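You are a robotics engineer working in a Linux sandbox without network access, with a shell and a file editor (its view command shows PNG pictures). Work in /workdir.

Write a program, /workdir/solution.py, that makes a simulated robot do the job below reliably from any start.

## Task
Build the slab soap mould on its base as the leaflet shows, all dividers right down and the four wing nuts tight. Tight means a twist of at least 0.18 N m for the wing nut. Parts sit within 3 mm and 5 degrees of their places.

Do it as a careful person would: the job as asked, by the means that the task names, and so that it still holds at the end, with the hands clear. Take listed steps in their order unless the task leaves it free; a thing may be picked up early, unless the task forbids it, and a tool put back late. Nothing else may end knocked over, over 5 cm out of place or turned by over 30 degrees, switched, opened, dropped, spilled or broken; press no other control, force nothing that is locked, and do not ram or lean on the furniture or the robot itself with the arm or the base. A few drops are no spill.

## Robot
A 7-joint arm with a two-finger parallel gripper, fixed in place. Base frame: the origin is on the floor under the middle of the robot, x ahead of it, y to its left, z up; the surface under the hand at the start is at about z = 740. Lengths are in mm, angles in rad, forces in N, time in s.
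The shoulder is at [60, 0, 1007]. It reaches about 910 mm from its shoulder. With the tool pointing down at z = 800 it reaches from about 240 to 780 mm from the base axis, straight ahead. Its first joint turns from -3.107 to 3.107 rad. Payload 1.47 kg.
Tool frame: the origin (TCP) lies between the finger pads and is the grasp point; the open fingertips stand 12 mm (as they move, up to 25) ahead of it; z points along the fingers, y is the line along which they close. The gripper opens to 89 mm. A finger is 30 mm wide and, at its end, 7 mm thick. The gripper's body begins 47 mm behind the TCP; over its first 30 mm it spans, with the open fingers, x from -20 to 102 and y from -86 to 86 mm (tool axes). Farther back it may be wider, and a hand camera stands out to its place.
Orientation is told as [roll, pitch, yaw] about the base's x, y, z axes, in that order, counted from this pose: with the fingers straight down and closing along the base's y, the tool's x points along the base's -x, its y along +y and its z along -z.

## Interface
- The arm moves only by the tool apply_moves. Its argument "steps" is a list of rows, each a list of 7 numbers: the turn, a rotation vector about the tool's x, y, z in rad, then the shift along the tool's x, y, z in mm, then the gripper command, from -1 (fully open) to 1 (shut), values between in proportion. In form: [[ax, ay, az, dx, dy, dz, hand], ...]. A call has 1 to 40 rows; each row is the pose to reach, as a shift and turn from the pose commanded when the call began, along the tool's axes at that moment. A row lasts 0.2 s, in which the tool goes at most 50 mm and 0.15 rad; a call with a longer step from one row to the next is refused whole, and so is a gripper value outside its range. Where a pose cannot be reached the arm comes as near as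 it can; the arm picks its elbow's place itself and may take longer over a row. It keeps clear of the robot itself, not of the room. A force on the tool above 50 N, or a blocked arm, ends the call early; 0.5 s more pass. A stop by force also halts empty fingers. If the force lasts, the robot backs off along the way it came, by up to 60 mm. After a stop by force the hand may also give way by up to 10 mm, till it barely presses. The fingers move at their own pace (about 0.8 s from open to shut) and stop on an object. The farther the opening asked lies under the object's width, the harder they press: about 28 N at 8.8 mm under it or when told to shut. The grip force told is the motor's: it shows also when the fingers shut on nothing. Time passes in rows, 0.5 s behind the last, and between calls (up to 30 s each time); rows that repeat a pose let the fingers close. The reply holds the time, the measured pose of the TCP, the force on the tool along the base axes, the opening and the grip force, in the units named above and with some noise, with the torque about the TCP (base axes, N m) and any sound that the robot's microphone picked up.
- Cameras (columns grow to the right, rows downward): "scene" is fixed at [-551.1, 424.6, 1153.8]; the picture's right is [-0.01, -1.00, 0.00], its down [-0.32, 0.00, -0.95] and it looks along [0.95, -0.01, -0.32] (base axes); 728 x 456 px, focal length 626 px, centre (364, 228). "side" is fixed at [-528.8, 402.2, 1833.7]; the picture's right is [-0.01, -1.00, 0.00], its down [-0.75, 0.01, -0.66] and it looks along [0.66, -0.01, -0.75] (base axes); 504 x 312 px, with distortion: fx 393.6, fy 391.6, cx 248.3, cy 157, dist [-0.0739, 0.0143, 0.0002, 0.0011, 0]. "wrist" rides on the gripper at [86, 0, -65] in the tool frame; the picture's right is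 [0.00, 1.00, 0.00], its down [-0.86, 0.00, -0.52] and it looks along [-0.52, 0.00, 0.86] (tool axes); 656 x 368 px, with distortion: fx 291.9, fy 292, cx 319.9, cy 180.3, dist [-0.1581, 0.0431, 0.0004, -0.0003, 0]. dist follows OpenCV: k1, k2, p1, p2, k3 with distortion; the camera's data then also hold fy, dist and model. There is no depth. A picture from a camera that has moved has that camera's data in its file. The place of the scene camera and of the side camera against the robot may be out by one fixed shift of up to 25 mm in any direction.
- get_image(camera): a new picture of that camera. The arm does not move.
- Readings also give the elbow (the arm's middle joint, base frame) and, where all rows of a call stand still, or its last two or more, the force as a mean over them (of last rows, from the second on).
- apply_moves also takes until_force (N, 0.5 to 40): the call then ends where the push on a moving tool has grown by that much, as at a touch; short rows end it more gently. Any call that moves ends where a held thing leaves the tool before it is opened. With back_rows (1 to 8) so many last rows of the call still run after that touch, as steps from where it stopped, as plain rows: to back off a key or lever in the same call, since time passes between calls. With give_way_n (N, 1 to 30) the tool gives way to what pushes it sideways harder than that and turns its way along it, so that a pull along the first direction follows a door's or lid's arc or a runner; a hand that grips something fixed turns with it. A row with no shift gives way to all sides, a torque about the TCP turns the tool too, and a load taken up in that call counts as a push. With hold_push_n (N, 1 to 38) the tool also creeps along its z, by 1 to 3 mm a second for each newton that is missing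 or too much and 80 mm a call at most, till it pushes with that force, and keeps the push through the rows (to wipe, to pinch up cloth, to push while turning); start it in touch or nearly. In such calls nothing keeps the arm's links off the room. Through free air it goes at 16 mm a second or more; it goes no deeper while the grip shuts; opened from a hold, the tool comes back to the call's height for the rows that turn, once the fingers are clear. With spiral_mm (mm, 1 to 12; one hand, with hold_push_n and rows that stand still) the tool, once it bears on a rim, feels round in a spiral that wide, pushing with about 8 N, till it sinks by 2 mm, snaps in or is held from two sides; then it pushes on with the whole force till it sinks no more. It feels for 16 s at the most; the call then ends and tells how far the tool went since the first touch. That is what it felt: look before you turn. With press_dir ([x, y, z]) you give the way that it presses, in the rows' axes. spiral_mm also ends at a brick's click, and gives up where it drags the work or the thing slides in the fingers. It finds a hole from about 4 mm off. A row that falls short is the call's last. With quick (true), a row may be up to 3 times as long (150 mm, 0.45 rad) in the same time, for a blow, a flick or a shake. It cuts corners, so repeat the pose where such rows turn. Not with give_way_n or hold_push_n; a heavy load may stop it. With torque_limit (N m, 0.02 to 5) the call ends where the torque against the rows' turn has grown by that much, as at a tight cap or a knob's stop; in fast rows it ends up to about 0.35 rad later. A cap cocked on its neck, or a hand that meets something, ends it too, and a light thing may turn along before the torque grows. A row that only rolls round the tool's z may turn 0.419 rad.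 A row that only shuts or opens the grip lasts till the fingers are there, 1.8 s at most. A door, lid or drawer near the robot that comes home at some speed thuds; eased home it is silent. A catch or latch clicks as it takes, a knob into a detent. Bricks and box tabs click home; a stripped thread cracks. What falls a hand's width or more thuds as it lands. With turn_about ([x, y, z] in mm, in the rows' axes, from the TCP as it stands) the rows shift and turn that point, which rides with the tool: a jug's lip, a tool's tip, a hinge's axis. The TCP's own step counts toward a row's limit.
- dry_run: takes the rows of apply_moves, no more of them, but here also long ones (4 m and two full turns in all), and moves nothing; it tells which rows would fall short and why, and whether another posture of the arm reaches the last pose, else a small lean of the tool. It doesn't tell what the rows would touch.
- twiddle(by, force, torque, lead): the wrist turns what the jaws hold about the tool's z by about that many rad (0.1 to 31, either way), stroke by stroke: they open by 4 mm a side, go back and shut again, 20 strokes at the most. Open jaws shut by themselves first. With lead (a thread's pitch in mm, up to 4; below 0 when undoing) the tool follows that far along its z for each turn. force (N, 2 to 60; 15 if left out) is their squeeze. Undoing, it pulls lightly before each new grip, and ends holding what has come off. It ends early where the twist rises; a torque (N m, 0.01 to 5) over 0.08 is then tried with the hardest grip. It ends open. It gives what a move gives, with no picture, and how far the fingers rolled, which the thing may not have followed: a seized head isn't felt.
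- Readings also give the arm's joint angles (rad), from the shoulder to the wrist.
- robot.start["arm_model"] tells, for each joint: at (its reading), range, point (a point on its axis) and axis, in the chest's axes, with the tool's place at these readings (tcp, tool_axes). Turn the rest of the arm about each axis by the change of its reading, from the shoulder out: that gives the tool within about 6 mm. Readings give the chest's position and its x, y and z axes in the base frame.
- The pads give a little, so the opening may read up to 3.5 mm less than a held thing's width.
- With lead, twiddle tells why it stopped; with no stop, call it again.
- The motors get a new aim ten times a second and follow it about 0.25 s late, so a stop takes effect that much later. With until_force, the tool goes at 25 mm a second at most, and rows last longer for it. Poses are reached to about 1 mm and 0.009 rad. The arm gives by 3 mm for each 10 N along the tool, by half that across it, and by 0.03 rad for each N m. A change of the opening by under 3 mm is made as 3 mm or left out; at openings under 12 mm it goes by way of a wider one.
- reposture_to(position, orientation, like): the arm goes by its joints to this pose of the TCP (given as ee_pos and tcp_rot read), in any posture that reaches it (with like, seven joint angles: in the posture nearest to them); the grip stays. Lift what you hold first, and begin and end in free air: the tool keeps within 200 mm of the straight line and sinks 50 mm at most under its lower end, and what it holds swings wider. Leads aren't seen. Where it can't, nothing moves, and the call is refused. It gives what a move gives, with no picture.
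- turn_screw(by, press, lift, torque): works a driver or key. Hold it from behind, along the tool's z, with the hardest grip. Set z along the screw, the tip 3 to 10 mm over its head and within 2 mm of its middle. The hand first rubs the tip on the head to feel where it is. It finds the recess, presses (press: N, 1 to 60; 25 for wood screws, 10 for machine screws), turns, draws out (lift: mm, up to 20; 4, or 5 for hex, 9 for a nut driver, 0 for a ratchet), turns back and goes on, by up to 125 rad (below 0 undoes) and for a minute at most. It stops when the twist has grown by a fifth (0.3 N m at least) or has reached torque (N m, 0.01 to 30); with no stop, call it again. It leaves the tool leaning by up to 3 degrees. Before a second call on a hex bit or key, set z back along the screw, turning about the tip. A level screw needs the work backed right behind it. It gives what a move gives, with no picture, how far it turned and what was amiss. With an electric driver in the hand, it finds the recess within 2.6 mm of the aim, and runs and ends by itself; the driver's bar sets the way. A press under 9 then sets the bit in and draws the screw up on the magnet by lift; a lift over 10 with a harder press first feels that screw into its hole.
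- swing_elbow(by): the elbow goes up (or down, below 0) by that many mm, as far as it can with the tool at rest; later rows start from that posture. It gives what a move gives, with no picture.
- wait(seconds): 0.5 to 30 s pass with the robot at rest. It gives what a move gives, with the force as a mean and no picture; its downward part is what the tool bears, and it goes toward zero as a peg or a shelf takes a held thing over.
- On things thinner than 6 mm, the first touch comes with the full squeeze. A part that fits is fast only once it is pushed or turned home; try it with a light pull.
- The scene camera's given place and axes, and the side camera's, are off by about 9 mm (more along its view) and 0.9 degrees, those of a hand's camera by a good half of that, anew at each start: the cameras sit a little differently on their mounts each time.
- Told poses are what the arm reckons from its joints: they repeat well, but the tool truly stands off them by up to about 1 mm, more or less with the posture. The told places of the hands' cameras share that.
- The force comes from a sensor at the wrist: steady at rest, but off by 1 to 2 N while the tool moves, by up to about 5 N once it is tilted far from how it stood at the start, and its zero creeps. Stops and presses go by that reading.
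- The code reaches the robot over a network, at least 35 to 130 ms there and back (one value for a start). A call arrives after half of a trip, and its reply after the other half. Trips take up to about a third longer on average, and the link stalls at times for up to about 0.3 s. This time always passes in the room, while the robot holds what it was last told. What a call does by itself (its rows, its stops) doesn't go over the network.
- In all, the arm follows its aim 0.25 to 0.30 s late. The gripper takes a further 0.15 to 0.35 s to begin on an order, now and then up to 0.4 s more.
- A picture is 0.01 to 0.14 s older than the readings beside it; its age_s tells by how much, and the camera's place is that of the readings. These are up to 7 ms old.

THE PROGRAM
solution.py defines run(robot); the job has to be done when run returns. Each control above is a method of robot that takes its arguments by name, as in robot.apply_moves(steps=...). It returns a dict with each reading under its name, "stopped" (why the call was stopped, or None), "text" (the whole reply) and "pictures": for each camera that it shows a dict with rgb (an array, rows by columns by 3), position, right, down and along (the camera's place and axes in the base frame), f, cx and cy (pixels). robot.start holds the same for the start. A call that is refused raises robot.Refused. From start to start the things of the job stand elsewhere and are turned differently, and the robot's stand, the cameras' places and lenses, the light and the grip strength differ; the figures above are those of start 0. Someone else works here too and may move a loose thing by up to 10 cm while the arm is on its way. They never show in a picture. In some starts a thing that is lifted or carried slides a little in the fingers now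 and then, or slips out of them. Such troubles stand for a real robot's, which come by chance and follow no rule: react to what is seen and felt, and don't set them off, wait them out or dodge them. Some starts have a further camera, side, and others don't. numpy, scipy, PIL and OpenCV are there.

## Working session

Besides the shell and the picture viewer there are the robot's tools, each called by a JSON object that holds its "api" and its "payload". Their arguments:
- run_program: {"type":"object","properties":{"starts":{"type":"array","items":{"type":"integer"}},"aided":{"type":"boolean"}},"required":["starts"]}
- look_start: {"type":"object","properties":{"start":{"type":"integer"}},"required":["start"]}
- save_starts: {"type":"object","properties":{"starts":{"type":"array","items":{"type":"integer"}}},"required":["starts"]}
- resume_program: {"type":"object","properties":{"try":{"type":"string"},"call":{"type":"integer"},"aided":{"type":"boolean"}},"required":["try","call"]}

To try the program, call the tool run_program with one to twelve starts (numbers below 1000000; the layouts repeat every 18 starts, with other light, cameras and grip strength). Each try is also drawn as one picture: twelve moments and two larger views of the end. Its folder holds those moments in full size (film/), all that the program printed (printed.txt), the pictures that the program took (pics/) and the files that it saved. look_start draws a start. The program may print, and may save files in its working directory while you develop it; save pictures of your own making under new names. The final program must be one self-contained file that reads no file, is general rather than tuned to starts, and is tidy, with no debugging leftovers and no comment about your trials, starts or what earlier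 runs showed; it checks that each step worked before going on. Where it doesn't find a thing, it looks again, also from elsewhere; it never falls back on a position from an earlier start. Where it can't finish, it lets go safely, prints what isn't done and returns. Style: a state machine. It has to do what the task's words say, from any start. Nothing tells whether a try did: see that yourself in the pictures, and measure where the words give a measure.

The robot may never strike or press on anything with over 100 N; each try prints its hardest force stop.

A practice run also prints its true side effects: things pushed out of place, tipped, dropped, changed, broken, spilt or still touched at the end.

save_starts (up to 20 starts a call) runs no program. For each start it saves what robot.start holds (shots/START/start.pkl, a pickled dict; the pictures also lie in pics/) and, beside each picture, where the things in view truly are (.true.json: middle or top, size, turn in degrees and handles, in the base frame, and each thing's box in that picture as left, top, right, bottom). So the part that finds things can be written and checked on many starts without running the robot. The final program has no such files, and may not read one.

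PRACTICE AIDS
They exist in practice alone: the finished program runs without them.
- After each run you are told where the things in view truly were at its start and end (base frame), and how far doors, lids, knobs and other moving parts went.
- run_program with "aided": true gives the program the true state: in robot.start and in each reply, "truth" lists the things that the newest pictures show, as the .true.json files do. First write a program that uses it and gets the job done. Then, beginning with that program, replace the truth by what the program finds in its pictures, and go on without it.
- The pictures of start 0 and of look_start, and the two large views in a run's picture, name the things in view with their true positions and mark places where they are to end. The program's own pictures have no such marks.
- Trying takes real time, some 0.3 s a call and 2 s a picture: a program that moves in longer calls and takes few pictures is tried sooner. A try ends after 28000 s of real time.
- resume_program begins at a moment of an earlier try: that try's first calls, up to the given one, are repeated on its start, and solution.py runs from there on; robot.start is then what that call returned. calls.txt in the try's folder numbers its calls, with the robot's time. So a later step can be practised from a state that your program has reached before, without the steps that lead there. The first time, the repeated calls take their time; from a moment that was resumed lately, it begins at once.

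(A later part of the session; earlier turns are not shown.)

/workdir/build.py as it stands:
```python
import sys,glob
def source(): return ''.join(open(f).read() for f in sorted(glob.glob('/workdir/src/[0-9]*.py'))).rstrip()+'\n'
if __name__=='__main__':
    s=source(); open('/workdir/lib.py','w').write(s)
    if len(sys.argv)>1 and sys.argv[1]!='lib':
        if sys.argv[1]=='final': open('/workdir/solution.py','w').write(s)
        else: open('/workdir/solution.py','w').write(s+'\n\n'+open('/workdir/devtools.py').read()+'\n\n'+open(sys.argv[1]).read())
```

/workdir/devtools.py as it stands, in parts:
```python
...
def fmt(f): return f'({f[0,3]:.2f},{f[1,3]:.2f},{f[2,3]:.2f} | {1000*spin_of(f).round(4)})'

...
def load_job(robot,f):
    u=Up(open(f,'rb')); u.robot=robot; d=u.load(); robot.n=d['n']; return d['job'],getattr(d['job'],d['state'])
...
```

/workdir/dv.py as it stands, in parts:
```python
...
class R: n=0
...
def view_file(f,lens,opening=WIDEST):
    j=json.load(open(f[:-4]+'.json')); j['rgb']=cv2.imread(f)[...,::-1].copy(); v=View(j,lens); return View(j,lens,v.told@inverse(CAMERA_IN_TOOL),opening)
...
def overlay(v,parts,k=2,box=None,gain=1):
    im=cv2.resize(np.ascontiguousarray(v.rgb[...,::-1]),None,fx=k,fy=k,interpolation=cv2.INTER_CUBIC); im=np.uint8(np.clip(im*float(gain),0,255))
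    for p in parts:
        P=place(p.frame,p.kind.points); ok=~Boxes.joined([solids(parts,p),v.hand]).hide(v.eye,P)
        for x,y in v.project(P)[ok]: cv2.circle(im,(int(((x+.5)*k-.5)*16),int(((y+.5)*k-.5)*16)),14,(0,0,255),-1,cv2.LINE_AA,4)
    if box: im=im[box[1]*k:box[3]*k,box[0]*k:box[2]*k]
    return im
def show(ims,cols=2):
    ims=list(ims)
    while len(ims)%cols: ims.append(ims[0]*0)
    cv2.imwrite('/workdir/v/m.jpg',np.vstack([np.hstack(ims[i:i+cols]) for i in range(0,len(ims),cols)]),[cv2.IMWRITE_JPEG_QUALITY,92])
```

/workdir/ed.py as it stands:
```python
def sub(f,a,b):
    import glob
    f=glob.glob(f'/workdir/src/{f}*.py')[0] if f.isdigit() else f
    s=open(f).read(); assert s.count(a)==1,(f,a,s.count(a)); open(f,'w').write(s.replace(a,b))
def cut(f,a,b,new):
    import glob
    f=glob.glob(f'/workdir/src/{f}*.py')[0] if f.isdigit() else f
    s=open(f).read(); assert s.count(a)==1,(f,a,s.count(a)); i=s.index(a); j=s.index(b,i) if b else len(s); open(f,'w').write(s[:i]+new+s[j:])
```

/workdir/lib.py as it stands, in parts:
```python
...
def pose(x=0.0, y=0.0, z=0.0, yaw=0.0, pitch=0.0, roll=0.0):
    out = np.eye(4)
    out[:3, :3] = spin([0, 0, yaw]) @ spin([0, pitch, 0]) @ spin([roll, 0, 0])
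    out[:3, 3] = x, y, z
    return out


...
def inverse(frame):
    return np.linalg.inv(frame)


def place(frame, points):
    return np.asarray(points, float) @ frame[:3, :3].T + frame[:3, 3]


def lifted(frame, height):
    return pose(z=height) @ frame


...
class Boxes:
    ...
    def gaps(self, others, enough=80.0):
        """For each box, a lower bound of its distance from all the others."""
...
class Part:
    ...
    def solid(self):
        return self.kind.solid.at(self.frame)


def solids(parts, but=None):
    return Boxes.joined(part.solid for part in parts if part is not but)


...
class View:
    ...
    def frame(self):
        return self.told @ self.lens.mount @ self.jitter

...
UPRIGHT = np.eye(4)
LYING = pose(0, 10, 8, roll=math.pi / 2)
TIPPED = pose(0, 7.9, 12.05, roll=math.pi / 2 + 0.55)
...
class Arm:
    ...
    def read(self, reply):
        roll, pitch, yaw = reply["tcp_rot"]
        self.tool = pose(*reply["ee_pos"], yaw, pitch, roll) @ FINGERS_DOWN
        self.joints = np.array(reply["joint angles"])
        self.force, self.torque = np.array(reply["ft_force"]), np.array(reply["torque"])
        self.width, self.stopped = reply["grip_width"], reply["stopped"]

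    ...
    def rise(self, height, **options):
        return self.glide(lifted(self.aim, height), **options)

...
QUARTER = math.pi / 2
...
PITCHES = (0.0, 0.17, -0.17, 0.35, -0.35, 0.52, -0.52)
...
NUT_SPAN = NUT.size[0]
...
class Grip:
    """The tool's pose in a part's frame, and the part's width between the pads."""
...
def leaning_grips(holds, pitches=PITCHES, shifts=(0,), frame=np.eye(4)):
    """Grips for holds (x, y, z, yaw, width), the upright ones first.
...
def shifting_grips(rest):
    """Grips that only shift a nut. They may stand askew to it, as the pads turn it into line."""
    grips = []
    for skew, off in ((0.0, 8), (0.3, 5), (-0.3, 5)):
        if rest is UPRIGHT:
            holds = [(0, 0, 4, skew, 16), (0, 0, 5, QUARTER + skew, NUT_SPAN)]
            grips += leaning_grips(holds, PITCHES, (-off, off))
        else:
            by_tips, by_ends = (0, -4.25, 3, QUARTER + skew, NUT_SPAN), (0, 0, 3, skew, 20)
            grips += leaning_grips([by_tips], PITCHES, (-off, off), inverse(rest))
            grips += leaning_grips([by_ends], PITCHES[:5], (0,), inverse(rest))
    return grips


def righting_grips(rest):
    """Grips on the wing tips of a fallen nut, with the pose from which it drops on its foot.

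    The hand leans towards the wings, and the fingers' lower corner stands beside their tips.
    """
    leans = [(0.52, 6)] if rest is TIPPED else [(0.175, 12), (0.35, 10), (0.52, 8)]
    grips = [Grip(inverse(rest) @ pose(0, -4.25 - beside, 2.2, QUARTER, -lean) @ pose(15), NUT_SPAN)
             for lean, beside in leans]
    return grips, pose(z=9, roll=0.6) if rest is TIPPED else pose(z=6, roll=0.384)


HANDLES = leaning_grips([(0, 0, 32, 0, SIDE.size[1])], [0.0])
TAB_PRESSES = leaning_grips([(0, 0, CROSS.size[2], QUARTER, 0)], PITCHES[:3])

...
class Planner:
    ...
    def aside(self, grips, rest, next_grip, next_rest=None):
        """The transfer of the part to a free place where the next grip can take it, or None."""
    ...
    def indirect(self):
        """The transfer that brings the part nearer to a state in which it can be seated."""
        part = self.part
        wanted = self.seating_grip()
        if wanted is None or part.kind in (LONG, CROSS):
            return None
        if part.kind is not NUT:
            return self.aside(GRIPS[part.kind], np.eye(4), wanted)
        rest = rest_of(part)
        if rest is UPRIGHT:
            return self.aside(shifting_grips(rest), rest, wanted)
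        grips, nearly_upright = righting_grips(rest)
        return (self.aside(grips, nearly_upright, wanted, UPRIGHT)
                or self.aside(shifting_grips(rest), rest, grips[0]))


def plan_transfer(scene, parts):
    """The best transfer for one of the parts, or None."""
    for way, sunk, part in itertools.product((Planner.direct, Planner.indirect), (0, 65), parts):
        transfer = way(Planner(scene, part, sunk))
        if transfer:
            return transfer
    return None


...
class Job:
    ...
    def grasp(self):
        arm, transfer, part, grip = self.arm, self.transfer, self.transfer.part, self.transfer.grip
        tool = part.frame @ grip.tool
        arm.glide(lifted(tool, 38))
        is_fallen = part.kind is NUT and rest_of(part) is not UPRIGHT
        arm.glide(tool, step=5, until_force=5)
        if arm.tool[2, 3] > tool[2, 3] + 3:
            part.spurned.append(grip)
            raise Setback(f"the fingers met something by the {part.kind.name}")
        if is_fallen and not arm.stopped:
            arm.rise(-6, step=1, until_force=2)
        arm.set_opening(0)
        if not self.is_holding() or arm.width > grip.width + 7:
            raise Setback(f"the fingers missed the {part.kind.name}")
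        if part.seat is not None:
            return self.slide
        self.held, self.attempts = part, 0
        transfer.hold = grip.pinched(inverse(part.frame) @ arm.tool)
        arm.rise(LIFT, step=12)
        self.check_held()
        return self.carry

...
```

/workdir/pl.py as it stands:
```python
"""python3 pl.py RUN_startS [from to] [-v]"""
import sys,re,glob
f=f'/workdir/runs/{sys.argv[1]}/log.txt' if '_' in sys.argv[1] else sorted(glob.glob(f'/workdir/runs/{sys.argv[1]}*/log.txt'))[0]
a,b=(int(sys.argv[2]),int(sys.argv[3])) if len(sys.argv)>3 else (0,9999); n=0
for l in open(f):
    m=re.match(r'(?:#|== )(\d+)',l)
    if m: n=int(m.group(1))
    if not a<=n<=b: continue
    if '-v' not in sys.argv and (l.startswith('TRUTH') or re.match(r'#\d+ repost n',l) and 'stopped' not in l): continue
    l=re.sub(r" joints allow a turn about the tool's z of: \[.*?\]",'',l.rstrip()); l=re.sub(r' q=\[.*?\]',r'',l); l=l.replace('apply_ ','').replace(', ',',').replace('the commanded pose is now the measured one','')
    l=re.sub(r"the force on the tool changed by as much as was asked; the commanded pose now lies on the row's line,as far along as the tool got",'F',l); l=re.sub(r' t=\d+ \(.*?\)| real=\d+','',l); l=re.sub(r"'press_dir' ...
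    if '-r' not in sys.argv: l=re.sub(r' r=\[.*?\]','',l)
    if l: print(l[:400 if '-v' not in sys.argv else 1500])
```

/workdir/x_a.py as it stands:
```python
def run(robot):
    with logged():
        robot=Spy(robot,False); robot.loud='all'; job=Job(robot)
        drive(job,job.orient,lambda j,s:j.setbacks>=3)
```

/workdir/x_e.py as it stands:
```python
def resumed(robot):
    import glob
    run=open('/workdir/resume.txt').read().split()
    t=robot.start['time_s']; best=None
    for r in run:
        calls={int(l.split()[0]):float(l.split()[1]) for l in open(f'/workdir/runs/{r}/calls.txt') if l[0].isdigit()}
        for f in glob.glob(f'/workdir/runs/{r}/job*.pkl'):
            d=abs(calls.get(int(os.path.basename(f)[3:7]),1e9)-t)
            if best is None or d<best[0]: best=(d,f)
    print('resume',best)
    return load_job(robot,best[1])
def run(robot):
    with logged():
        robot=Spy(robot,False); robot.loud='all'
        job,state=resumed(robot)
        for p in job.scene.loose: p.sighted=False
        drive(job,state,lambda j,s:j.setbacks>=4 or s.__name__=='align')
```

{"api": "resume_program", "payload": {"try": "029_start0", "call": 705, "aided": true}}

```text
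start 0: the program ran to its end; ended at 1409 s after 90 calls; force stops 0; side effects: none; picture: runs/031_start0/film.png
truly, at the start (base frame, mm): mould base middle [361.0, 449.0, 791.0], turned -33.0 degrees; side board middle [170.0, 551.0, 765.0], turned -136.0 degrees; end board middle [138.0, 655.0, 765.0], turned -137.0 degrees; clamp bar middle [183.0, 356.0, 747.0], turned -139.0 degrees; side board middle [129.0, 591.0, 765.0], turned -137.0 degrees; end board middle [110.0, 711.0, 765.0], turned -123.0 degrees; clamp bar middle [366.0, 175.0, 747.0], turned 46.0 degrees; long divider middle [609.0, 194.0, 779.0], turned 42.0 degrees; long divider middle [631.0, 170.0, 779.0], turned 42.0 degrees; cross divider middle [523.0, 289.0, 779.0], turned 42.0 degrees; cross divider middle [545.0, 265.0, 779.0], turned 42.0 degrees; cross divider middle [566.0, 241.0, 779.0], turned 42.0 degrees; cross divider middle [588.0, 217.0, 779.0], turned 42.0 degrees; wing nut middle [378.0, 73.0, 748.0], turned 5.0 degrees; wing nut middle [472.0, 20.0, 748.0], turned -73.0 degrees; wing nut middle [500.0, 82.0, 750.0], turned 37.0 degrees
truly, at the end (base frame, mm): mould base middle [360.0, 448.0, 791.0], turned -34.0 degrees; side board middle [310.0, 373.0, 787.0], turned -34.0 degrees; end board middle [265.0, 512.0, 787.0], turned -124.0 degrees; clamp bar middle [248.0, 523.0, 819.0], turned -33.0 degrees; side board middle [409.0, 524.0, 787.0], turned 146.0 degrees; end board middle [455.0, 385.0, 787.0], turned 56.0 degrees; clamp bar middle [471.0, 375.0, 819.0], turned 147.0 degrees; long divider middle [375.0, 471.0, 795.0], turned -34.0 degrees; long divider middle [345.0, 426.0, 795.0], turned -34.0 degrees; cross divider middle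 [415.0, 413.0, 795.0], turned 56.0 degrees; cross divider middle [342.0, 461.0, 795.0], turned 56.0 degrees; cross divider middle [304.0, 486.0, 795.0], turned 56.0 degrees; cross divider middle [378.0, 437.0, 795.0], turned 57.0 degrees; wing nut middle [298.0, 598.0, 837.0], turned -54.0 degrees; wing nut middle [421.0, 299.0, 837.0], turned -82.0 degrees; wing nut middle [198.0, 448.0, 837.0], turned -47.0 degrees
```

```bash
cd /workdir; for r in 030 031; do python3 pl.py $r -r | cut -c1-170 | head -48; done
```

```text
resume (0.0,'/workdir/runs/029_start0/job0659_choose.pkl')
== 659 choose wing nut t=1190
== 659 sight wing nut t=1190
#660 n=2  p=[480.4,128.6,835.1] r=[-0.003,-0.344,0.784] F=[-0.1,-0.2,0.5] M=[0.01,-0.01,0.03] w=49.9 0.1
   nut L [482.98 134.01] -47 0.84
== 663 choose wing nut t=1196
== 663 approach wing nut t=1196
#664 n=2  p=[445.8,120.8,812.0] r=[0.004,0.541,-2.841] F=[-0.6,-0.5,0.8] M=[0.05,-0.02,0.04] w=49.9 0.1
   nut L [482.98 134.01] -47 0.60
== 667 grasp wing nut t=1202
#668 n=2  p=[479.0,130.9,806.4] r=[-0.003,-0.175,0.761] F=[-0.5,0.1,0.9] M=[-0.03,-0.06,0.01] w=49.9 0.1
#669 n=8 {'until_force': 5} p=[478.6,130.2,768.3] r=[-0.003,-0.176,0.761] F=[-0.4,-0.2,0.4] M=[0.0,-0.06,0.01] w=49.9 0.0
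#670 n=7 {'until_force': 2} p=[479.3,130.7,765.2] r=[-0.003,-0.176,0.761] F=[-0.3,-0.1,1.5] M=[-0.01,-0.05,0.01] w=49.9 0.2 stopped in row 6: F
#671 n=2  p=[478.9,130.4,766.7] r=[0.0,-0.176,0.756] F=[0.8,-0.1,2.9] M=[0.0,-0.07,0.02] w=38.4 27.2
#672 n=6  p=[478.3,130.3,830.5] r=[0.002,-0.176,0.756] F=[-0.4,0.0,0.4] M=[-0.02,-0.05,0.01] w=38.4 27.3
== 672 carry wing nut t=1212
== 676 set_down wing nut t=1218
#677 n=8 {'until_force': 4} p=[460.5,172.8,774.9] r=[0.003,1.012,0.789] F=[-0.4,-0.2,0.5] M=[0.05,-0.09,0.05] w=38.4 27.0
#678 n=11 {'until_force': 3} p=[460.6,172.6,765.7] r=[0.002,1.012,0.787] F=[-0.7,-0.6,1.2] M=[0.06,-0.12,0.05] w=38.4 27.5 stopped in row 10: F
#679 n=2  p=[460.5,172.6,765.7] r=[0.002,1.012,0.787] F=[-0.4,-0.4,0.8] M=[0.08,-0.12,0.02] w=49.9 0.0
#680 n=5  p=[460.2,172.6,830.8] r=[0.002,1.01,0.789] F=[-0.4,-0.4,0.6] M=[0.06,-0.09,0.02] w=49.9 0.1
== 680 sight wing nut t=1226
#681 n=2  p=[460.5,172.5,830.8] r=[0.002,1.012,0.787] F=[-0.9,0.0,0.4] M=[0.03,-0.12,0.1] w=49.9 0.0
   nut U [451.04 163.12] -28 0.83
== 688 choose wing nut t=1239
== 688 approach wing nut t=1239
#689 n=2  p=[412.7,146.3,819.7] r=[0.002,0.537,-2.748] F=[-0.4,-0.1,0.7] M=[-0.01,0.01,0.01] w=14.8 0.1
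   nut U [451.04 163.12] -28 0.69
== 694 grasp wing nut t=1247
#695 n=2  p=[450.9,163.8,813.9] r=[-0.002,-0.002,-0.487] F=[-0.3,-0.2,0.6] M=[0.03,-0.04,0.02] w=14.8 0.1
#696 n=8 {'until_force': 5} p=[450.3,163.8,775.4] r=[-0.002,-0.002,-0.487] F=[-0.6,-0.4,0.6] M=[0.06,-0.1,0.01] w=14.8 0.0
#697 n=2  p=[450.3,163.7,775.4] r=[-0.002,-0.002,-0.487] F=[-0.6,-0.2,0.5] M=[0.01,-0.09,0.02] w=3.6 25.2
#698 n=6  p=[450.5,163.3,840.5] r=[-0.002,-0.002,-0.487] F=[-0.4,0.1,0.7] M=[-0.02,-0.06,0.02] w=3.6 26.0
== 698 carry wing nut t=1254
== 701 align wing nut t=1260
resume (0.0,'/workdir/runs/029_start0/job0705_choose.pkl')
== 705 choose wing nut t=1255
== 705 sight wing nut t=1255
#706 n=2  p=[30.3,586.1,1068.9] r=[0.002,0.698,-0.787] F=[-0.4,-0.4,0.8] M=[0.0,-0.1,-0.03] w=49.9 0.0
   nut T [477.92 133.67] -58 0.73
== 711 choose wing nut t=1265
== 711 approach wing nut t=1265
#712 n=2  p=[439.0,121.2,812.5] r=[0.002,0.539,-2.831] F=[0.0,0.0,0.7] M=[-0.02,0.05,0.01] w=49.9 0.1
   nut T [477.92 133.67] -58 0.77
== 716 grasp wing nut t=1272
#717 n=2  p=[471.0,129.5,808.6] r=[0.002,-0.519,0.555] F=[-0.4,-0.1,0.2] M=[0.02,-0.02,0.01] w=49.9 0.0
#718 n=8 {'until_force': 5} p=[471.2,129.4,771.2] r=[0.0,-0.519,0.555] F=[-0.3,0.0,0.7] M=[-0.02,0.02,0.0] w=49.9 0.1
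#719 n=6 {'until_force': 2} p=[470.9,128.9,767.3] r=[0.0,-0.519,0.555] F=[-0.6,0.0,1.0] M=[-0.03,-0.02,0.0] w=49.9 0.0 stopped in row 6: F
#720 n=2  p=[470.7,129.2,768.5] r=[0.0,-0.52,0.555] F=[0.1,0.1,3.1] M=[0.0,-0.03,0.0] w=39.1 27.9
#721 n=6  p=[470.6,129.2,832.1] r=[0.0,-0.52,0.555] F=[-0.3,-0.1,0.3] M=[0.01,-0.03,0.02] w=39.1 28.0
== 721 carry wing nut t=1280
#722 repost n=0  p=[483.7,169.6,852.6] r=[-0.01,-0.536,0.686] F=[0.1,3.5,4.2] M=[-0.46,0.2,-0.11] w=0.0 20.2 stopped: the held thing left the tool; 
Setback in carry: the arm was stopped on its way (the held thing left the tool; )
== 722 recover wing nut t=1284
#724 n=2  p=[482.2,162.3,847.2] r=[-0.007,-0.524,0.672] F=[-0.6,-0.1,0.7] M=[-0.02,-0.02,-0.01] w=10.8 0.0
#725 n=10 {'until_force': 15} p=[483.1,162.9,939.7] r=[-0.007,-0.524,0.672] F=[-0.6,-0.1,0.0] M=[0.02,-0.08,-0.01] w=10.8 0.0
== 725 survey wing nut t=1290
#726 n=2  p=[483.2,162.9,939.8] r=[-0.007,-0.524,0.672] F=[-0.4,-0.3,0.5] M=[0.02,-0.02,0.02] w=88.8 0.1
== 758 choose wing nut t=1326
Setback in choose: there is no way to bring a wing nut to its place
== 758 recover  t=1326
#760 n=2  p=[73.4,727.4,1068.6] r=[-0.004,0.7,-0.784] F=[-0.6,-0.4,0.6] M=[0.0,-0.11,-0.03] w=88.8 0.1
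== 760 survey  t=1346
#761 n=2  p=[73.4,727.4,1068.6] r=[-0.004,0.7,-0.784] F=[-0.8,-0.3,0.6] M=[-0.02,-0.13,-0.04] w=88.8 0.0
== 794 choose  t=1383
Setback in choose: there is no way to bring a wing nut to its place
== 794 recover  t=1383
```

```bash
cd /workdir && cat > q23.py <<'E'
exec(open('dv.py').read())
job,_=load_job(R(),sorted(glob.glob(f'/workdir/runs/031_start0/job*_choose.pkl'))[-1])
for p in job.scene.loose: print(p.kind.name,fmt(p.frame),place(inverse(job.scene.bench),p.frame[:3,3]),p.solid.gaps(job.scene.rack).min(),p.solid.gaps(solids(job.scene.mould)).min(),p.solid.gaps(job.scene.clutter).min())
pics=sorted(glob.glob('runs/031_start0/pics/*wrist.png'),key=lambda f:int(os.path.basename(f).split('_')[0]))
ims=[overlay(view_file(f,job.arm.lens),job.scene.loose,2) for f in pics[-10:-8]]
show(ims,1)
E
python3 q23.py
```

```text
wing nut (534.95,172.76,740.00 | [  0.    0.  648.7]) [-127.86  214.43    0.  ] -8.08980908850219 80.0 80.0
```

View /workdir/v/m.jpg

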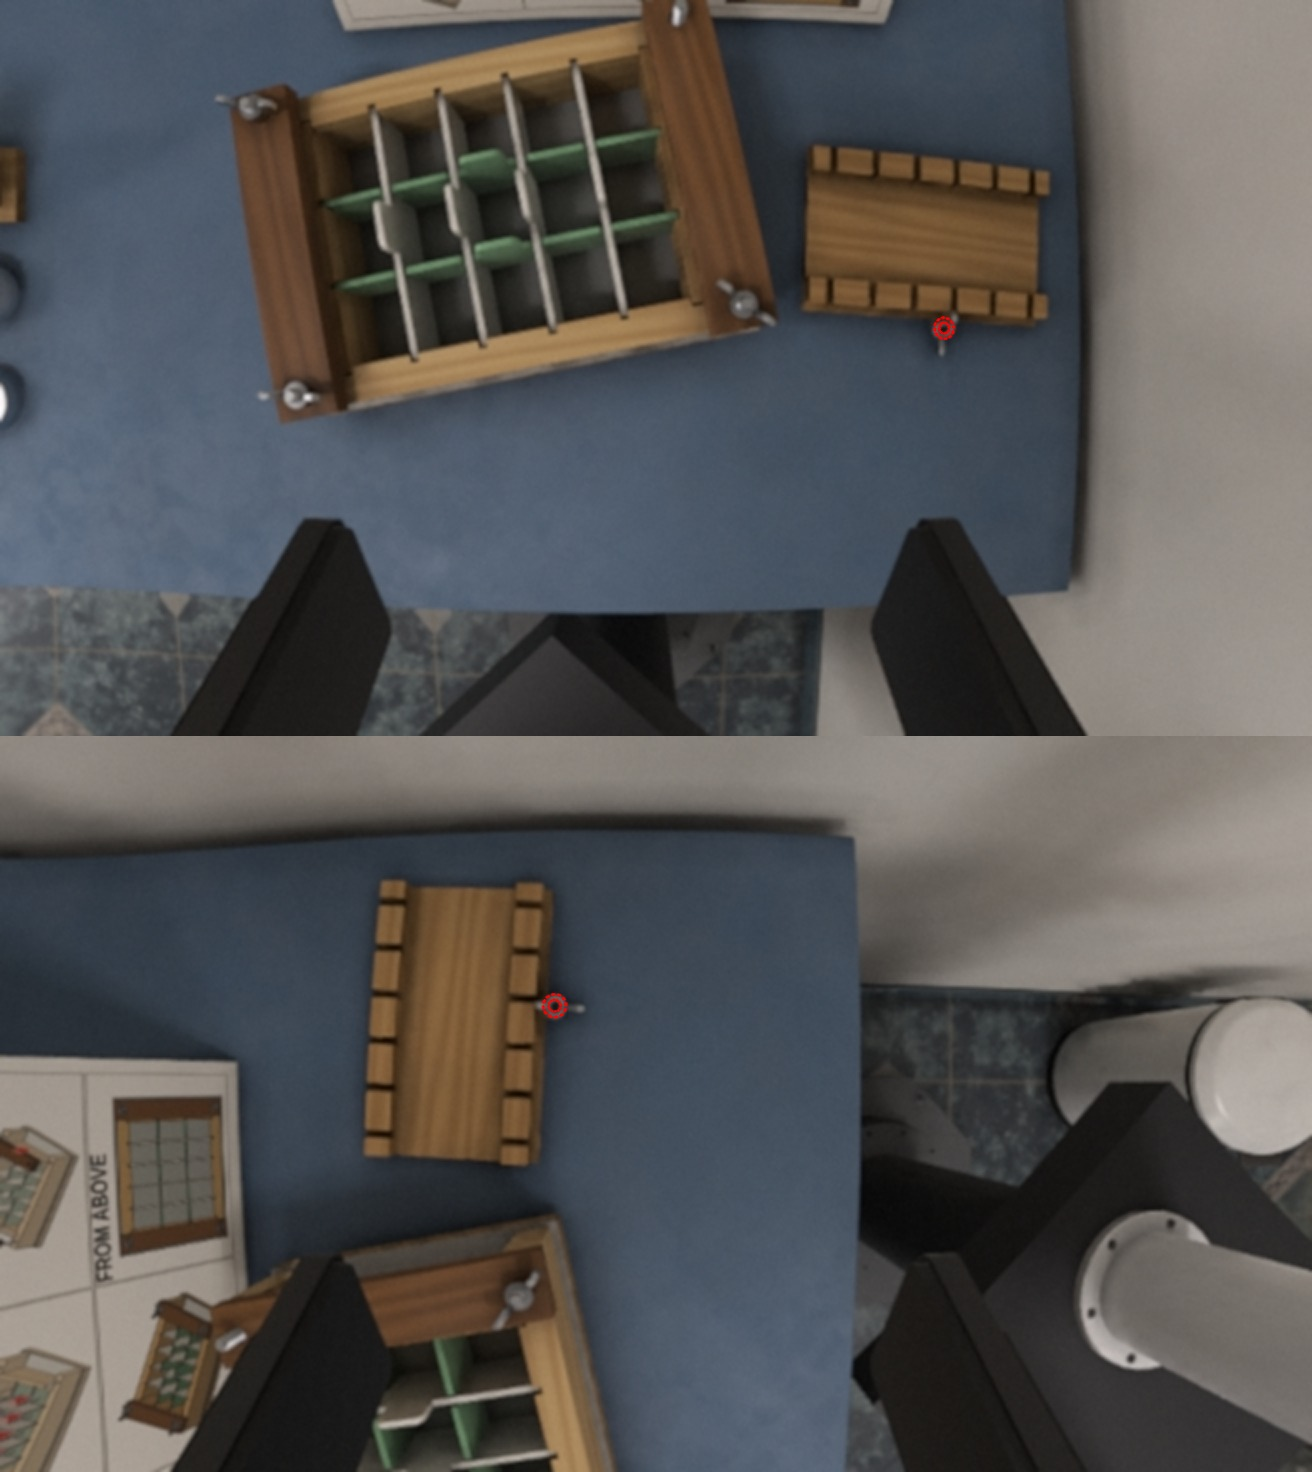

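```bash
cd /workdir && python3 - <<'E'
from ed import *
cut('75','def righting_grips(rest):','HANDLES =','''def righting_grips(rest):
    """Grips on the wing tips of a fallen nut, in which it can be turned towards its foot.

    The hand leans towards the wings, and the fingers' lower corner stands beside their tips.
    """
    leans = [(0.175, 12), (0.35, 10), (0.52, 8)][:1 if rest is TIPPED else 3]
    corners = [pose(0, -4.25 - beside, 2.2, QUARTER, -lean) for lean, beside in leans]
    return [Grip(inverse(rest) @ corner @ pose(15), NUT_SPAN) for corner in corners]


# Let go like this, a nut falls on its foot.
NEARLY_UPRIGHT = pose(z=6, roll=0.384)
''')
sub('75','''            grips += leaning_grips(holds, PITCHES, (-off, off))
''','''            grips += leaning_grips(holds, PITCHES, (-off, off))
            grips += leaning_grips([(x, 0, 11, skew, 4) for x in (-23, 23)], PITCHES[:3])
''')
cut('75','''        grips, nearly_upright = righting_grips(rest)''','''def plan_transfer''','''        on_side = righting_grips(LYING)
        if rest is TIPPED:
            turned = self.aside(righting_grips(rest), lifted(LYING, 4), on_side[0], LYING)
        else:
            turned = self.aside(on_side, NEARLY_UPRIGHT, wanted, UPRIGHT)
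        return turned or self.aside(shifting_grips(rest), rest, righting_grips(rest)[0])


''')
sub('80','''        if is_fallen and not arm.stopped:
            arm.rise(-6, step=1, until_force=2)''','''        if is_fallen and not arm.stopped:
            arm.rise(-7, step=1, until_force=2)''')
E
python3 build.py x_e.py; cat >> q23.py <<'E'
t=plan_transfer(job.scene,job.scene.loose); print(t and (fmt(t.grip.tool),t.grip.width))
E
python3 q23.py
```

```text
wing nut (534.95,172.76,740.00 | [  0.    0.  648.7]) [-127.86  214.43    0.  ] -8.08980908850219 80.0 80.0
('(-23.00,0.00,35.57 | [   0.  3141.6    0. ])', 4)
```

{"api": "resume_program", "payload": {"try": "029_start0", "call": 705, "aided": true}}

```text
start 0: the program ran to its end; ended at 1361 s after 65 calls; force stops 0; side effects: slab nut is still touched; picture: runs/032_start0/film.png
truly, at the start (base frame, mm): mould base middle [361.0, 449.0, 791.0], turned -33.0 degrees; side board middle [170.0, 551.0, 765.0], turned -136.0 degrees; end board middle [138.0, 655.0, 765.0], turned -137.0 degrees; clamp bar middle [183.0, 356.0, 747.0], turned -139.0 degrees; side board middle [129.0, 591.0, 765.0], turned -137.0 degrees; end board middle [110.0, 711.0, 765.0], turned -123.0 degrees; clamp bar middle [366.0, 175.0, 747.0], turned 46.0 degrees; long divider middle [609.0, 194.0, 779.0], turned 42.0 degrees; long divider middle [631.0, 170.0, 779.0], turned 42.0 degrees; cross divider middle [523.0, 289.0, 779.0], turned 42.0 degrees; cross divider middle [545.0, 265.0, 779.0], turned 42.0 degrees; cross divider middle [566.0, 241.0, 779.0], turned 42.0 degrees; cross divider middle [588.0, 217.0, 779.0], turned 42.0 degrees; wing nut middle [378.0, 73.0, 748.0], turned 5.0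 degrees; wing nut middle [472.0, 20.0, 748.0], turned -73.0 degrees; wing nut middle [500.0, 82.0, 750.0], turned 37.0 degrees
truly, at the end (base frame, mm): mould base middle [360.0, 448.0, 791.0], turned -34.0 degrees; side board middle [310.0, 373.0, 787.0], turned -34.0 degrees; end board middle [265.0, 512.0, 787.0], turned -124.0 degrees; clamp bar middle [248.0, 523.0, 819.0], turned -33.0 degrees; side board middle [409.0, 524.0, 787.0], turned 146.0 degrees; end board middle [455.0, 385.0, 787.0], turned 56.0 degrees; clamp bar middle [471.0, 375.0, 819.0], turned 147.0 degrees; long divider middle [375.0, 471.0, 795.0], turned -34.0 degrees; long divider middle [345.0, 426.0, 795.0], turned -34.0 degrees; cross divider middle [415.0, 413.0, 795.0], turned 56.0 degrees; cross divider middle [342.0, 461.0, 795.0], turned 56.0 degrees; cross divider middle [304.0, 486.0, 795.0], turned 56.0 degrees; cross divider middle [378.0, 437.0, 795.0], turned 57.0 degrees; wing nut middle [298.0, 598.0, 837.0], turned -54.0 degrees; wing nut middle [421.0, 299.0, 837.0], turned -82.0 degrees; wing nut middle [198.0, 448.0, 837.0], turned -47.0 degrees
```

```bash
cd /workdir && python3 pl.py 032 | grep -E "^==|nut [ULT]|Setb|w=3[0-9]" | cut -c1-120 | head -48; sed -i 's/j.setbacks>=3/j.setbacks>=4/' x_a.py; python3 build.py x_a.py
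```

```text
== 705 choose wing nut t=1255
== 705 sight wing nut t=1255
   nut T [477.68 133.68] -57 0.73
== 711 choose wing nut t=1264
== 711 approach wing nut t=1264
   nut T [477.68 133.68] -57 0.83
== 715 grasp wing nut t=1270
#719 n=2  p=[473.5,131.2,766.4] F=[-1.1,0.1,3.4] M=[-0.02,-0.02,0.02] w=38.9 27.7
#720 n=6  p=[473.3,130.8,829.4] F=[-0.4,-0.1,0.2] M=[0.0,-0.05,0.01] w=38.9 27.7
== 720 carry wing nut t=1279
== 722 set_down wing nut t=1282
#723 n=8 {'until_force': 4} p=[456.5,168.3,779.3] F=[-0.3,-0.2,0.6] M=[0.06,-0.07,0.03] w=38.9 27.5
#724 n=11 {'until_force': 3} p=[456.2,168.0,768.2] F=[-0.7,-0.2,1.1] M=[0.03,-0.13,0.06] w=38.9 27.8 stopped in row 10: 
== 726 sight wing nut t=1290
   nut L [453.65 162.21] -44 0.85
== 733 choose wing nut t=1300
== 733 approach wing nut t=1300
   nut L [453.65 162.21] -44 0.60
== 737 grasp wing nut t=1306
#741 n=2  p=[449.4,158.2,766.5] F=[-1.8,-0.5,5.4] M=[-0.04,0.0,0.02] w=37.9 28.5
#742 n=6  p=[449.3,158.3,830.5] F=[-0.4,-0.3,0.5] M=[0.03,-0.04,0.03] w=37.9 27.7
== 742 carry wing nut t=1315
== 745 set_down wing nut t=1320
#746 n=8 {'until_force': 4} p=[460.8,172.1,775.4] F=[-0.7,-0.2,0.8] M=[0.09,-0.14,0.09] w=37.9 28.2
#747 n=10 {'until_force': 3} p=[460.3,171.8,765.5] F=[-0.8,-0.6,1.5] M=[0.1,-0.14,0.07] w=37.9 27.7 stopped in row 9: F
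== 749 sight wing nut t=1328
   nut U [451.99 162.61] 117 0.84
== 758 choose wing nut t=1341
== 758 approach wing nut t=1341
   nut U [451.99 162.61] 117 0.67
== 763 grasp wing nut t=1348
== 767 carry wing nut t=1354
== 770 align wing nut t=1361
```

{"api": "run_program", "payload": {"starts": [3,5,6,7,8,10], "aided": true}}

```text
start 3: the program ran to its end; ended at 1486 s after 775 calls; force stops 0; side effects: none; picture: runs/033_start3/film.png
truly, at the start (base frame, mm): mould base middle [394.0, 413.0, 791.0], turned -36.0 degrees; side board middle [229.0, 560.0, 765.0], turned -135.0 degrees; end board middle [179.0, 635.0, 765.0], turned -131.0 degrees; clamp bar middle [158.0, 317.0, 747.0], turned 51.0 degrees; side board middle [146.0, 544.0, 765.0], turned -134.0 degrees; end board middle [47.0, 620.0, 765.0], turned -129.0 degrees; clamp bar middle [363.0, 119.0, 747.0], turned 46.0 degrees; long divider middle [666.0, 199.0, 779.0], turned 34.0 degrees; long divider middle [684.0, 173.0, 779.0], turned 34.0 degrees; cross divider middle [594.0, 305.0, 779.0], turned 34.0 degrees; cross divider middle [612.0, 279.0, 779.0], turned 34.0 degrees; cross divider middle [630.0, 252.0, 779.0], turned 34.0 degrees; cross divider middle [648.0, 226.0, 779.0], turned 34.0 degrees; wing nut middle [514.0, 103.0, 750.0], turned 44.0 degrees; wing nut middle [530.0, -19.0, 748.0], turned 45.0 degrees; wing nut middle [461.0, 146.0, 750.0], turned 52.0 degrees
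truly, at the end (base frame, mm): mould base middle [394.0, 411.0, 791.0], turned -35.0 degrees; side board middle [341.0, 338.0, 787.0], turned -35.0 degrees; end board middle [301.0, 478.0, 787.0], turned -125.0 degrees; clamp bar middle [503.0, 334.0, 819.0], turned 145.0 degrees; side board middle [446.0, 485.0, 787.0], turned 145.0 degrees; end board middle [487.0, 346.0, 787.0], turned 55.0 degrees; clamp bar middle [284.0, 489.0, 819.0], turned 145.0 degrees; long divider middle [378.0, 390.0, 795.0], turned -35.0 degrees; long divider middle [410.0, 434.0, 795.0], turned -35.0 degrees; cross divider middle [448.0, 374.0, 795.0], turned 54.0 degrees; cross divider middle [412.0, 400.0, 795.0], turned 54.0 degrees; cross divider middle [376.0, 424.0, 795.0], turned 55.0 degrees; cross divider middle [340.0, 450.0, 795.0], turned 55.0 degrees; wing nut middle [232.0, 415.0, 837.0], turned -52.0 degrees; wing nut middle [336.0, 562.0, 837.0], turned -55.0 degrees; wing nut middle [451.0, 260.0, 837.0], turned -87.0 degrees

start 5: the program ran to its end; ended at 617 s after 374 calls; force stops 0; side effects: slab cross is still touched; picture: runs/033_start5/film.png
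truly, at the start (base frame, mm): mould base middle [483.0, 57.0, 791.0], turned -83.0 degrees; side board middle [498.0, 278.0, 765.0], turned -179.0 degrees; end board middle [410.0, 388.0, 765.0], turned -179.0 degrees; clamp bar middle [290.0, 137.0, 747.0], turned -2.0 degrees; side board middle [440.0, 327.0, 765.0], turned -177.0 degrees; end board middle [385.0, 446.0, 765.0], turned 171.0 degrees; clamp bar middle [306.0, -113.0, 747.0], turned 172.0 degrees; long divider middle [536.0, -288.0, 779.0], turned 4.0 degrees; long divider middle [538.0, -320.0, 779.0], turned 4.0 degrees; cross divider middle [528.0, -161.0, 779.0], turned 4.0 degrees; cross divider middle [530.0, -192.0, 779.0], turned 4.0 degrees; cross divider middle [532.0, -224.0, 779.0], turned 4.0 degrees; cross divider middle [534.0, -256.0, 779.0], turned 4.0 degrees; wing nut middle [403.0, -218.0, 750.0], turned 2.0 degrees; wing nut middle [324.0, -370.0, 748.0], turned 9.0 degrees; wing nut middle [360.0, -273.0, 750.0], turned 22.0 degrees
truly, at the end (base frame, mm): mould base middle [480.0, 68.0, 791.0], turned -84.0 degrees; side board middle [391.0, 59.0, 787.0], turned -84.0 degrees; end board middle [467.0, 183.0, 787.0], turned -174.0 degrees; clamp bar middle [290.0, 137.0, 747.0], turned -2.0 degrees; side board middle [570.0, 79.0, 787.0], turned 96.0 degrees; end board middle [492.0, -44.0, 787.0], turned 6.0 degrees; clamp bar middle [306.0, -113.0, 747.0], turned 172.0 degrees; long divider middle [506.0, 73.0, 796.0], turned 96.0 degrees; long divider middle [452.0, 67.0, 796.0], turned 96.0 degrees; cross divider middle [484.0, 66.0, 872.0], turned 6.0 degrees; cross divider middle [485.0, 61.0, 843.0], turned 7.0 degrees; cross divider middle [532.0, -222.0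, 779.0], turned 4.0 degrees; cross divider middle [482.0, 48.0, 796.0], turned 6.0 degrees; wing nut middle [403.0, -218.0, 750.0], turned 2.0 degrees; wing nut middle [324.0, -370.0, 748.0], turned 9.0 degrees; wing nut middle [360.0, -273.0, 750.0], turned 22.0 degrees

start 6: the program ran to its end; ended at 2025 s after 1134 calls; force stops 0; side effects: slab nut is still touched; picture: runs/033_start6/film.png
truly, at the start (base frame, mm): mould base middle [456.0, 496.0, 791.0], turned -42.0 degrees; side board middle [270.0, 604.0, 765.0], turned -136.0 degrees; end board middle [188.0, 678.0, 765.0], turned -134.0 degrees; clamp bar middle [269.0, 404.0, 747.0], turned 51.0 degrees; side board middle [225.0, 624.0, 765.0], turned -133.0 degrees; end board middle [89.0, 644.0, 765.0], turned -142.0 degrees; clamp bar middle [454.0, 223.0, 747.0], turned 38.0 degrees; long divider middle [725.0, 226.0, 779.0], turned 56.0 degrees; long divider middle [752.0, 208.0, 779.0], turned 56.0 degrees; cross divider middle [619.0, 298.0, 779.0], turned 56.0 degrees; cross divider middle [646.0, 280.0, 779.0], turned 56.0 degrees; cross divider middle [672.0, 262.0, 779.0], turned 56.0 degrees; cross divider middle [699.0, 244.0, 779.0], turned 56.0 degrees; wing nut middle [522.0, 84.0, 748.0], turned -144.0 degrees; wing nut middle [624.0, 63.0, 750.0], turned 35.0 degrees; wing nut middle [589.0, 170.0, 750.0], turned 54.0 degrees
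truly, at the end (base frame, mm): mould base middle [410.0, 443.0, 791.0], turned -43.0 degrees; side board middle [472.0, 509.0, 787.0], turned 137.0 degrees; end board middle [326.0, 520.0, 787.0], turned -133.0 degrees; clamp bar middle [311.0, 534.0, 819.0], turned 137.0 degrees; side board middle [349.0, 377.0, 787.0], turned -43.0 degrees; end board middle [494.0, 365.0, 787.0], turned 47.0 degrees; clamp bar middle [508.0, 352.0, 819.0], turned 137.0 degrees; long divider middle [429.0, 463.0, 795.0], turned 137.0 degrees; long divider middle [392.0, 423.0, 795.0], turned 137.0 degrees; cross divider middle [459.0, 399.0, 795.0], turned -133.0 degrees; cross divider middle [362.0, 488.0, 795.0], turned -133.0 degrees; cross divider middle [395.0, 458.0, 795.0], turned -133.0 degrees; cross divider middle [427.0, 428.0, 795.0], turned -133.0 degrees; wing nut middle [250.0, 468.0, 837.0], turned -57.0 degrees; wing nut middle [569.0, 418.0, 837.0], turned -80.0 degrees; wing nut middle [447.0, 286.0, 837.0], turned -86.0 degrees

start 7: the program ran to its end; ended at 2200 s after 1186 calls; force stops 0; side effects: none; picture: runs/033_start7/film.png
truly, at the start (base frame, mm): mould base middle [361.0, 523.0, 791.0], turned -35.0 degrees; side board middle [177.0, 636.0, 765.0], turned -135.0 degrees; end board middle [60.0, 684.0, 765.0], turned -138.0 degrees; clamp bar middle [187.0, 436.0, 747.0], turned 37.0 degrees; side board middle [83.0, 634.0, 765.0], turned -133.0 degrees; end board middle [27.0, 722.0, 765.0], turned -127.0 degrees; clamp bar middle [353.0, 264.0, 747.0], turned 37.0 degrees; long divider middle [625.0, 263.0, 779.0], turned 47.0 degrees; long divider middle [648.0, 241.0, 779.0], turned 47.0 degrees; cross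 divider middle [531.0, 351.0, 779.0], turned 47.0 degrees; cross divider middle [555.0, 329.0, 779.0], turned 47.0 degrees; cross divider middle [578.0, 307.0, 779.0], turned 47.0 degrees; cross divider middle [601.0, 285.0, 779.0], turned 47.0 degrees; wing nut middle [426.0, 128.0, 750.0], turned 0.0 degrees; wing nut middle [471.0, 69.0, 748.0], turned -38.0 degrees; wing nut middle [498.0, 188.0, 750.0], turned 66.0 degrees
truly, at the end (base frame, mm): mould base middle [336.0, 485.0, 791.0], turned -35.0 degrees; side board middle [285.0, 411.0, 787.0], turned -35.0 degrees; end board middle [243.0, 551.0, 787.0], turned -125.0 degrees; clamp bar middle [227.0, 562.0, 819.0], turned 145.0 degrees; side board middle [388.0, 560.0, 787.0], turned 145.0 degrees; end board middle [430.0, 419.0, 787.0], turned 55.0 degrees; clamp bar middle [447.0, 410.0, 819.0], turned 145.0 degrees; long divider middle [352.0, 508.0, 795.0], turned 145.0 degrees; long divider middle [322.0, 463.0, 795.0], turned 145.0 degrees; cross divider middle [319.0, 499.0, 795.0], turned -125.0 degrees; cross divider middle [355.0, 473.0, 795.0], turned -124.0 degrees; cross divider middle [391.0, 448.0, 795.0], turned -124.0 degrees; cross divider middle [283.0, 524.0, 795.0], turned -125.0 degrees; wing nut middle [277.0, 636.0, 837.0], turned -50.0 degrees; wing nut middle [498.0, 483.0, 837.0], turned -73.0 degrees; wing nut middle [395.0, 335.0, 837.0], turned -74.0 degrees

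start 8: the program ran to its end; ended at 1624 s after 879 calls; force stops 0; side effects: none; picture: runs/033_start8/film.png
truly, at the start (base frame, mm): mould base middle [363.0, 505.0, 791.0], turned -47.0 degrees; side board middle [186.0, 616.0, 765.0], turned 42.0 degrees; end board middle [135.0, 745.0, 765.0], turned -136.0 degrees; clamp bar middle [213.0, 429.0, 747.0], turned 42.0 degrees; side board middle [173.0, 689.0, 765.0], turned -130.0 degrees; end board middle [149.0, 821.0, 765.0], turned -126.0 degrees; clamp bar middle [374.0, 242.0, 747.0], turned 45.0 degrees; long divider middle [614.0, 298.0, 779.0], turned 45.0 degrees; long divider middle [636.0, 276.0, 779.0], turned 45.0 degrees; cross divider middle [523.0, 389.0, 779.0], turned 45.0 degrees; cross divider middle [546.0, 366.0, 779.0], turned 45.0 degrees; cross divider middle [569.0, 344.0, 779.0], turned 45.0 degrees; cross divider middle [591.0, 321.0, 779.0], turned 45.0 degrees; wing nut middle [448.0, 279.0, 748.0], turned 84.0 degrees; wing nut middle [587.0, 181.0, 750.0], turned 42.0 degrees; wing nut middle [517.0, 175.0, 750.0], turned 26.0 degrees
truly, at the end (base frame, mm): mould base middle [324.0, 472.0, 791.0], turned -48.0 degrees; side board middle [258.0, 412.0, 787.0], turned -48.0 degrees; end board middle [400.0, 386.0, 787.0], turned 42.0 degrees; clamp bar middle [235.0, 571.0, 819.0], turned 132.0 degrees; side board middle [392.0, 531.0, 787.0], turned 132.0 degrees; end board middle [248.0, 557.0, 787.0], turned -138.0 degrees; clamp bar middle [413.0, 372.0, 819.0], turned 132.0 degrees; long divider middle [345.0, 490.0, 795.0], turned 132.0 degrees; long divider middle [305.0, 454.0, 795.0], turned 132.0 degrees; cross divider middle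 [281.0, 521.0, 795.0], turned -139.0 degrees; cross divider middle [369.0, 422.0, 795.0], turned -138.0 degrees; cross divider middle [339.0, 455.0, 795.0], turned -139.0 degrees; cross divider middle [310.0, 488.0, 795.0], turned -138.0 degrees; wing nut middle [481.0, 431.0, 837.0], turned -76.0 degrees; wing nut middle [346.0, 312.0, 837.0], turned -75.0 degrees; wing nut middle [168.0, 512.0, 837.0], turned -48.0 degrees

start 10: the program ran to its end; ended at 1596 s after 921 calls; force stops 0; side effects: none; picture: runs/033_start10/film.png
truly, at the start (base frame, mm): mould base middle [570.0, 157.0, 791.0], turned -86.0 degrees; side board middle [488.0, 378.0, 765.0], turned 178.0 degrees; end board middle [433.0, 489.0, 765.0], turned 179.0 degrees; clamp bar middle [376.0, 206.0, 747.0], turned 11.0 degrees; side board middle [521.0, 443.0, 765.0], turned -180.0 degrees; end board middle [607.0, 541.0, 765.0], turned -180.0 degrees; clamp bar middle [352.0, -35.0, 747.0], turned -3.0 degrees; long divider middle [586.0, -181.0, 779.0], turned 12.0 degrees; long divider middle [593.0, -212.0, 779.0], turned 12.0 degrees; cross divider middle [561.0, -55.0, 779.0], turned 12.0 degrees; cross divider middle [567.0, -87.0, 779.0], turned 12.0 degrees; cross divider middle [573.0, -118.0, 779.0], turned 12.0 degrees; cross divider middle [580.0, -149.0, 779.0], turned 12.0 degrees; wing nut middle [338.0, -189.0, 750.0], turned -35.0 degrees; wing nut middle [333.0, -258.0, 748.0], turned 156.0 degrees; wing nut middle [439.0, -109.0, 750.0], turned -6.0 degrees
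truly, at the end (base frame, mm): mould base middle [476.0, 149.0, 791.0], turned -86.0 degrees; side board middle [386.0, 143.0, 787.0], turned -86.0 degrees; end board middle [468.0, 263.0, 787.0], turned -175.0 degrees; clamp bar middle [466.0, 283.0, 819.0], turned 94.0 degrees; side board middle [566.0, 156.0, 787.0], turned 94.0 degrees; end board middle [484.0, 36.0, 787.0], turned 5.0 degrees; clamp bar middle [486.0, 16.0, 819.0], turned 94.0 degrees; long divider middle [504.0, 152.0, 795.0], turned 94.0 degrees; long divider middle [450.0, 148.0, 795.0], turned 94.0 degrees; cross divider middle [472.0, 215.0, 795.0], turned -176.0 degrees; cross divider middle [479.0, 128.0, 795.0], turned -176.0 degrees; cross divider middle [482.0, 84.0, 795.0], turned -176.0 degrees; cross divider middle [475.0, 172.0, 795.0], turned -176.0 degrees; wing nut middle [576.0, 22.0, 837.0], turned 61.0 degrees; wing nut middle [556.0, 290.0, 837.0], turned -92.0 degrees; wing nut middle [396.0, 9.0, 837.0], turned 61.0 degrees
```

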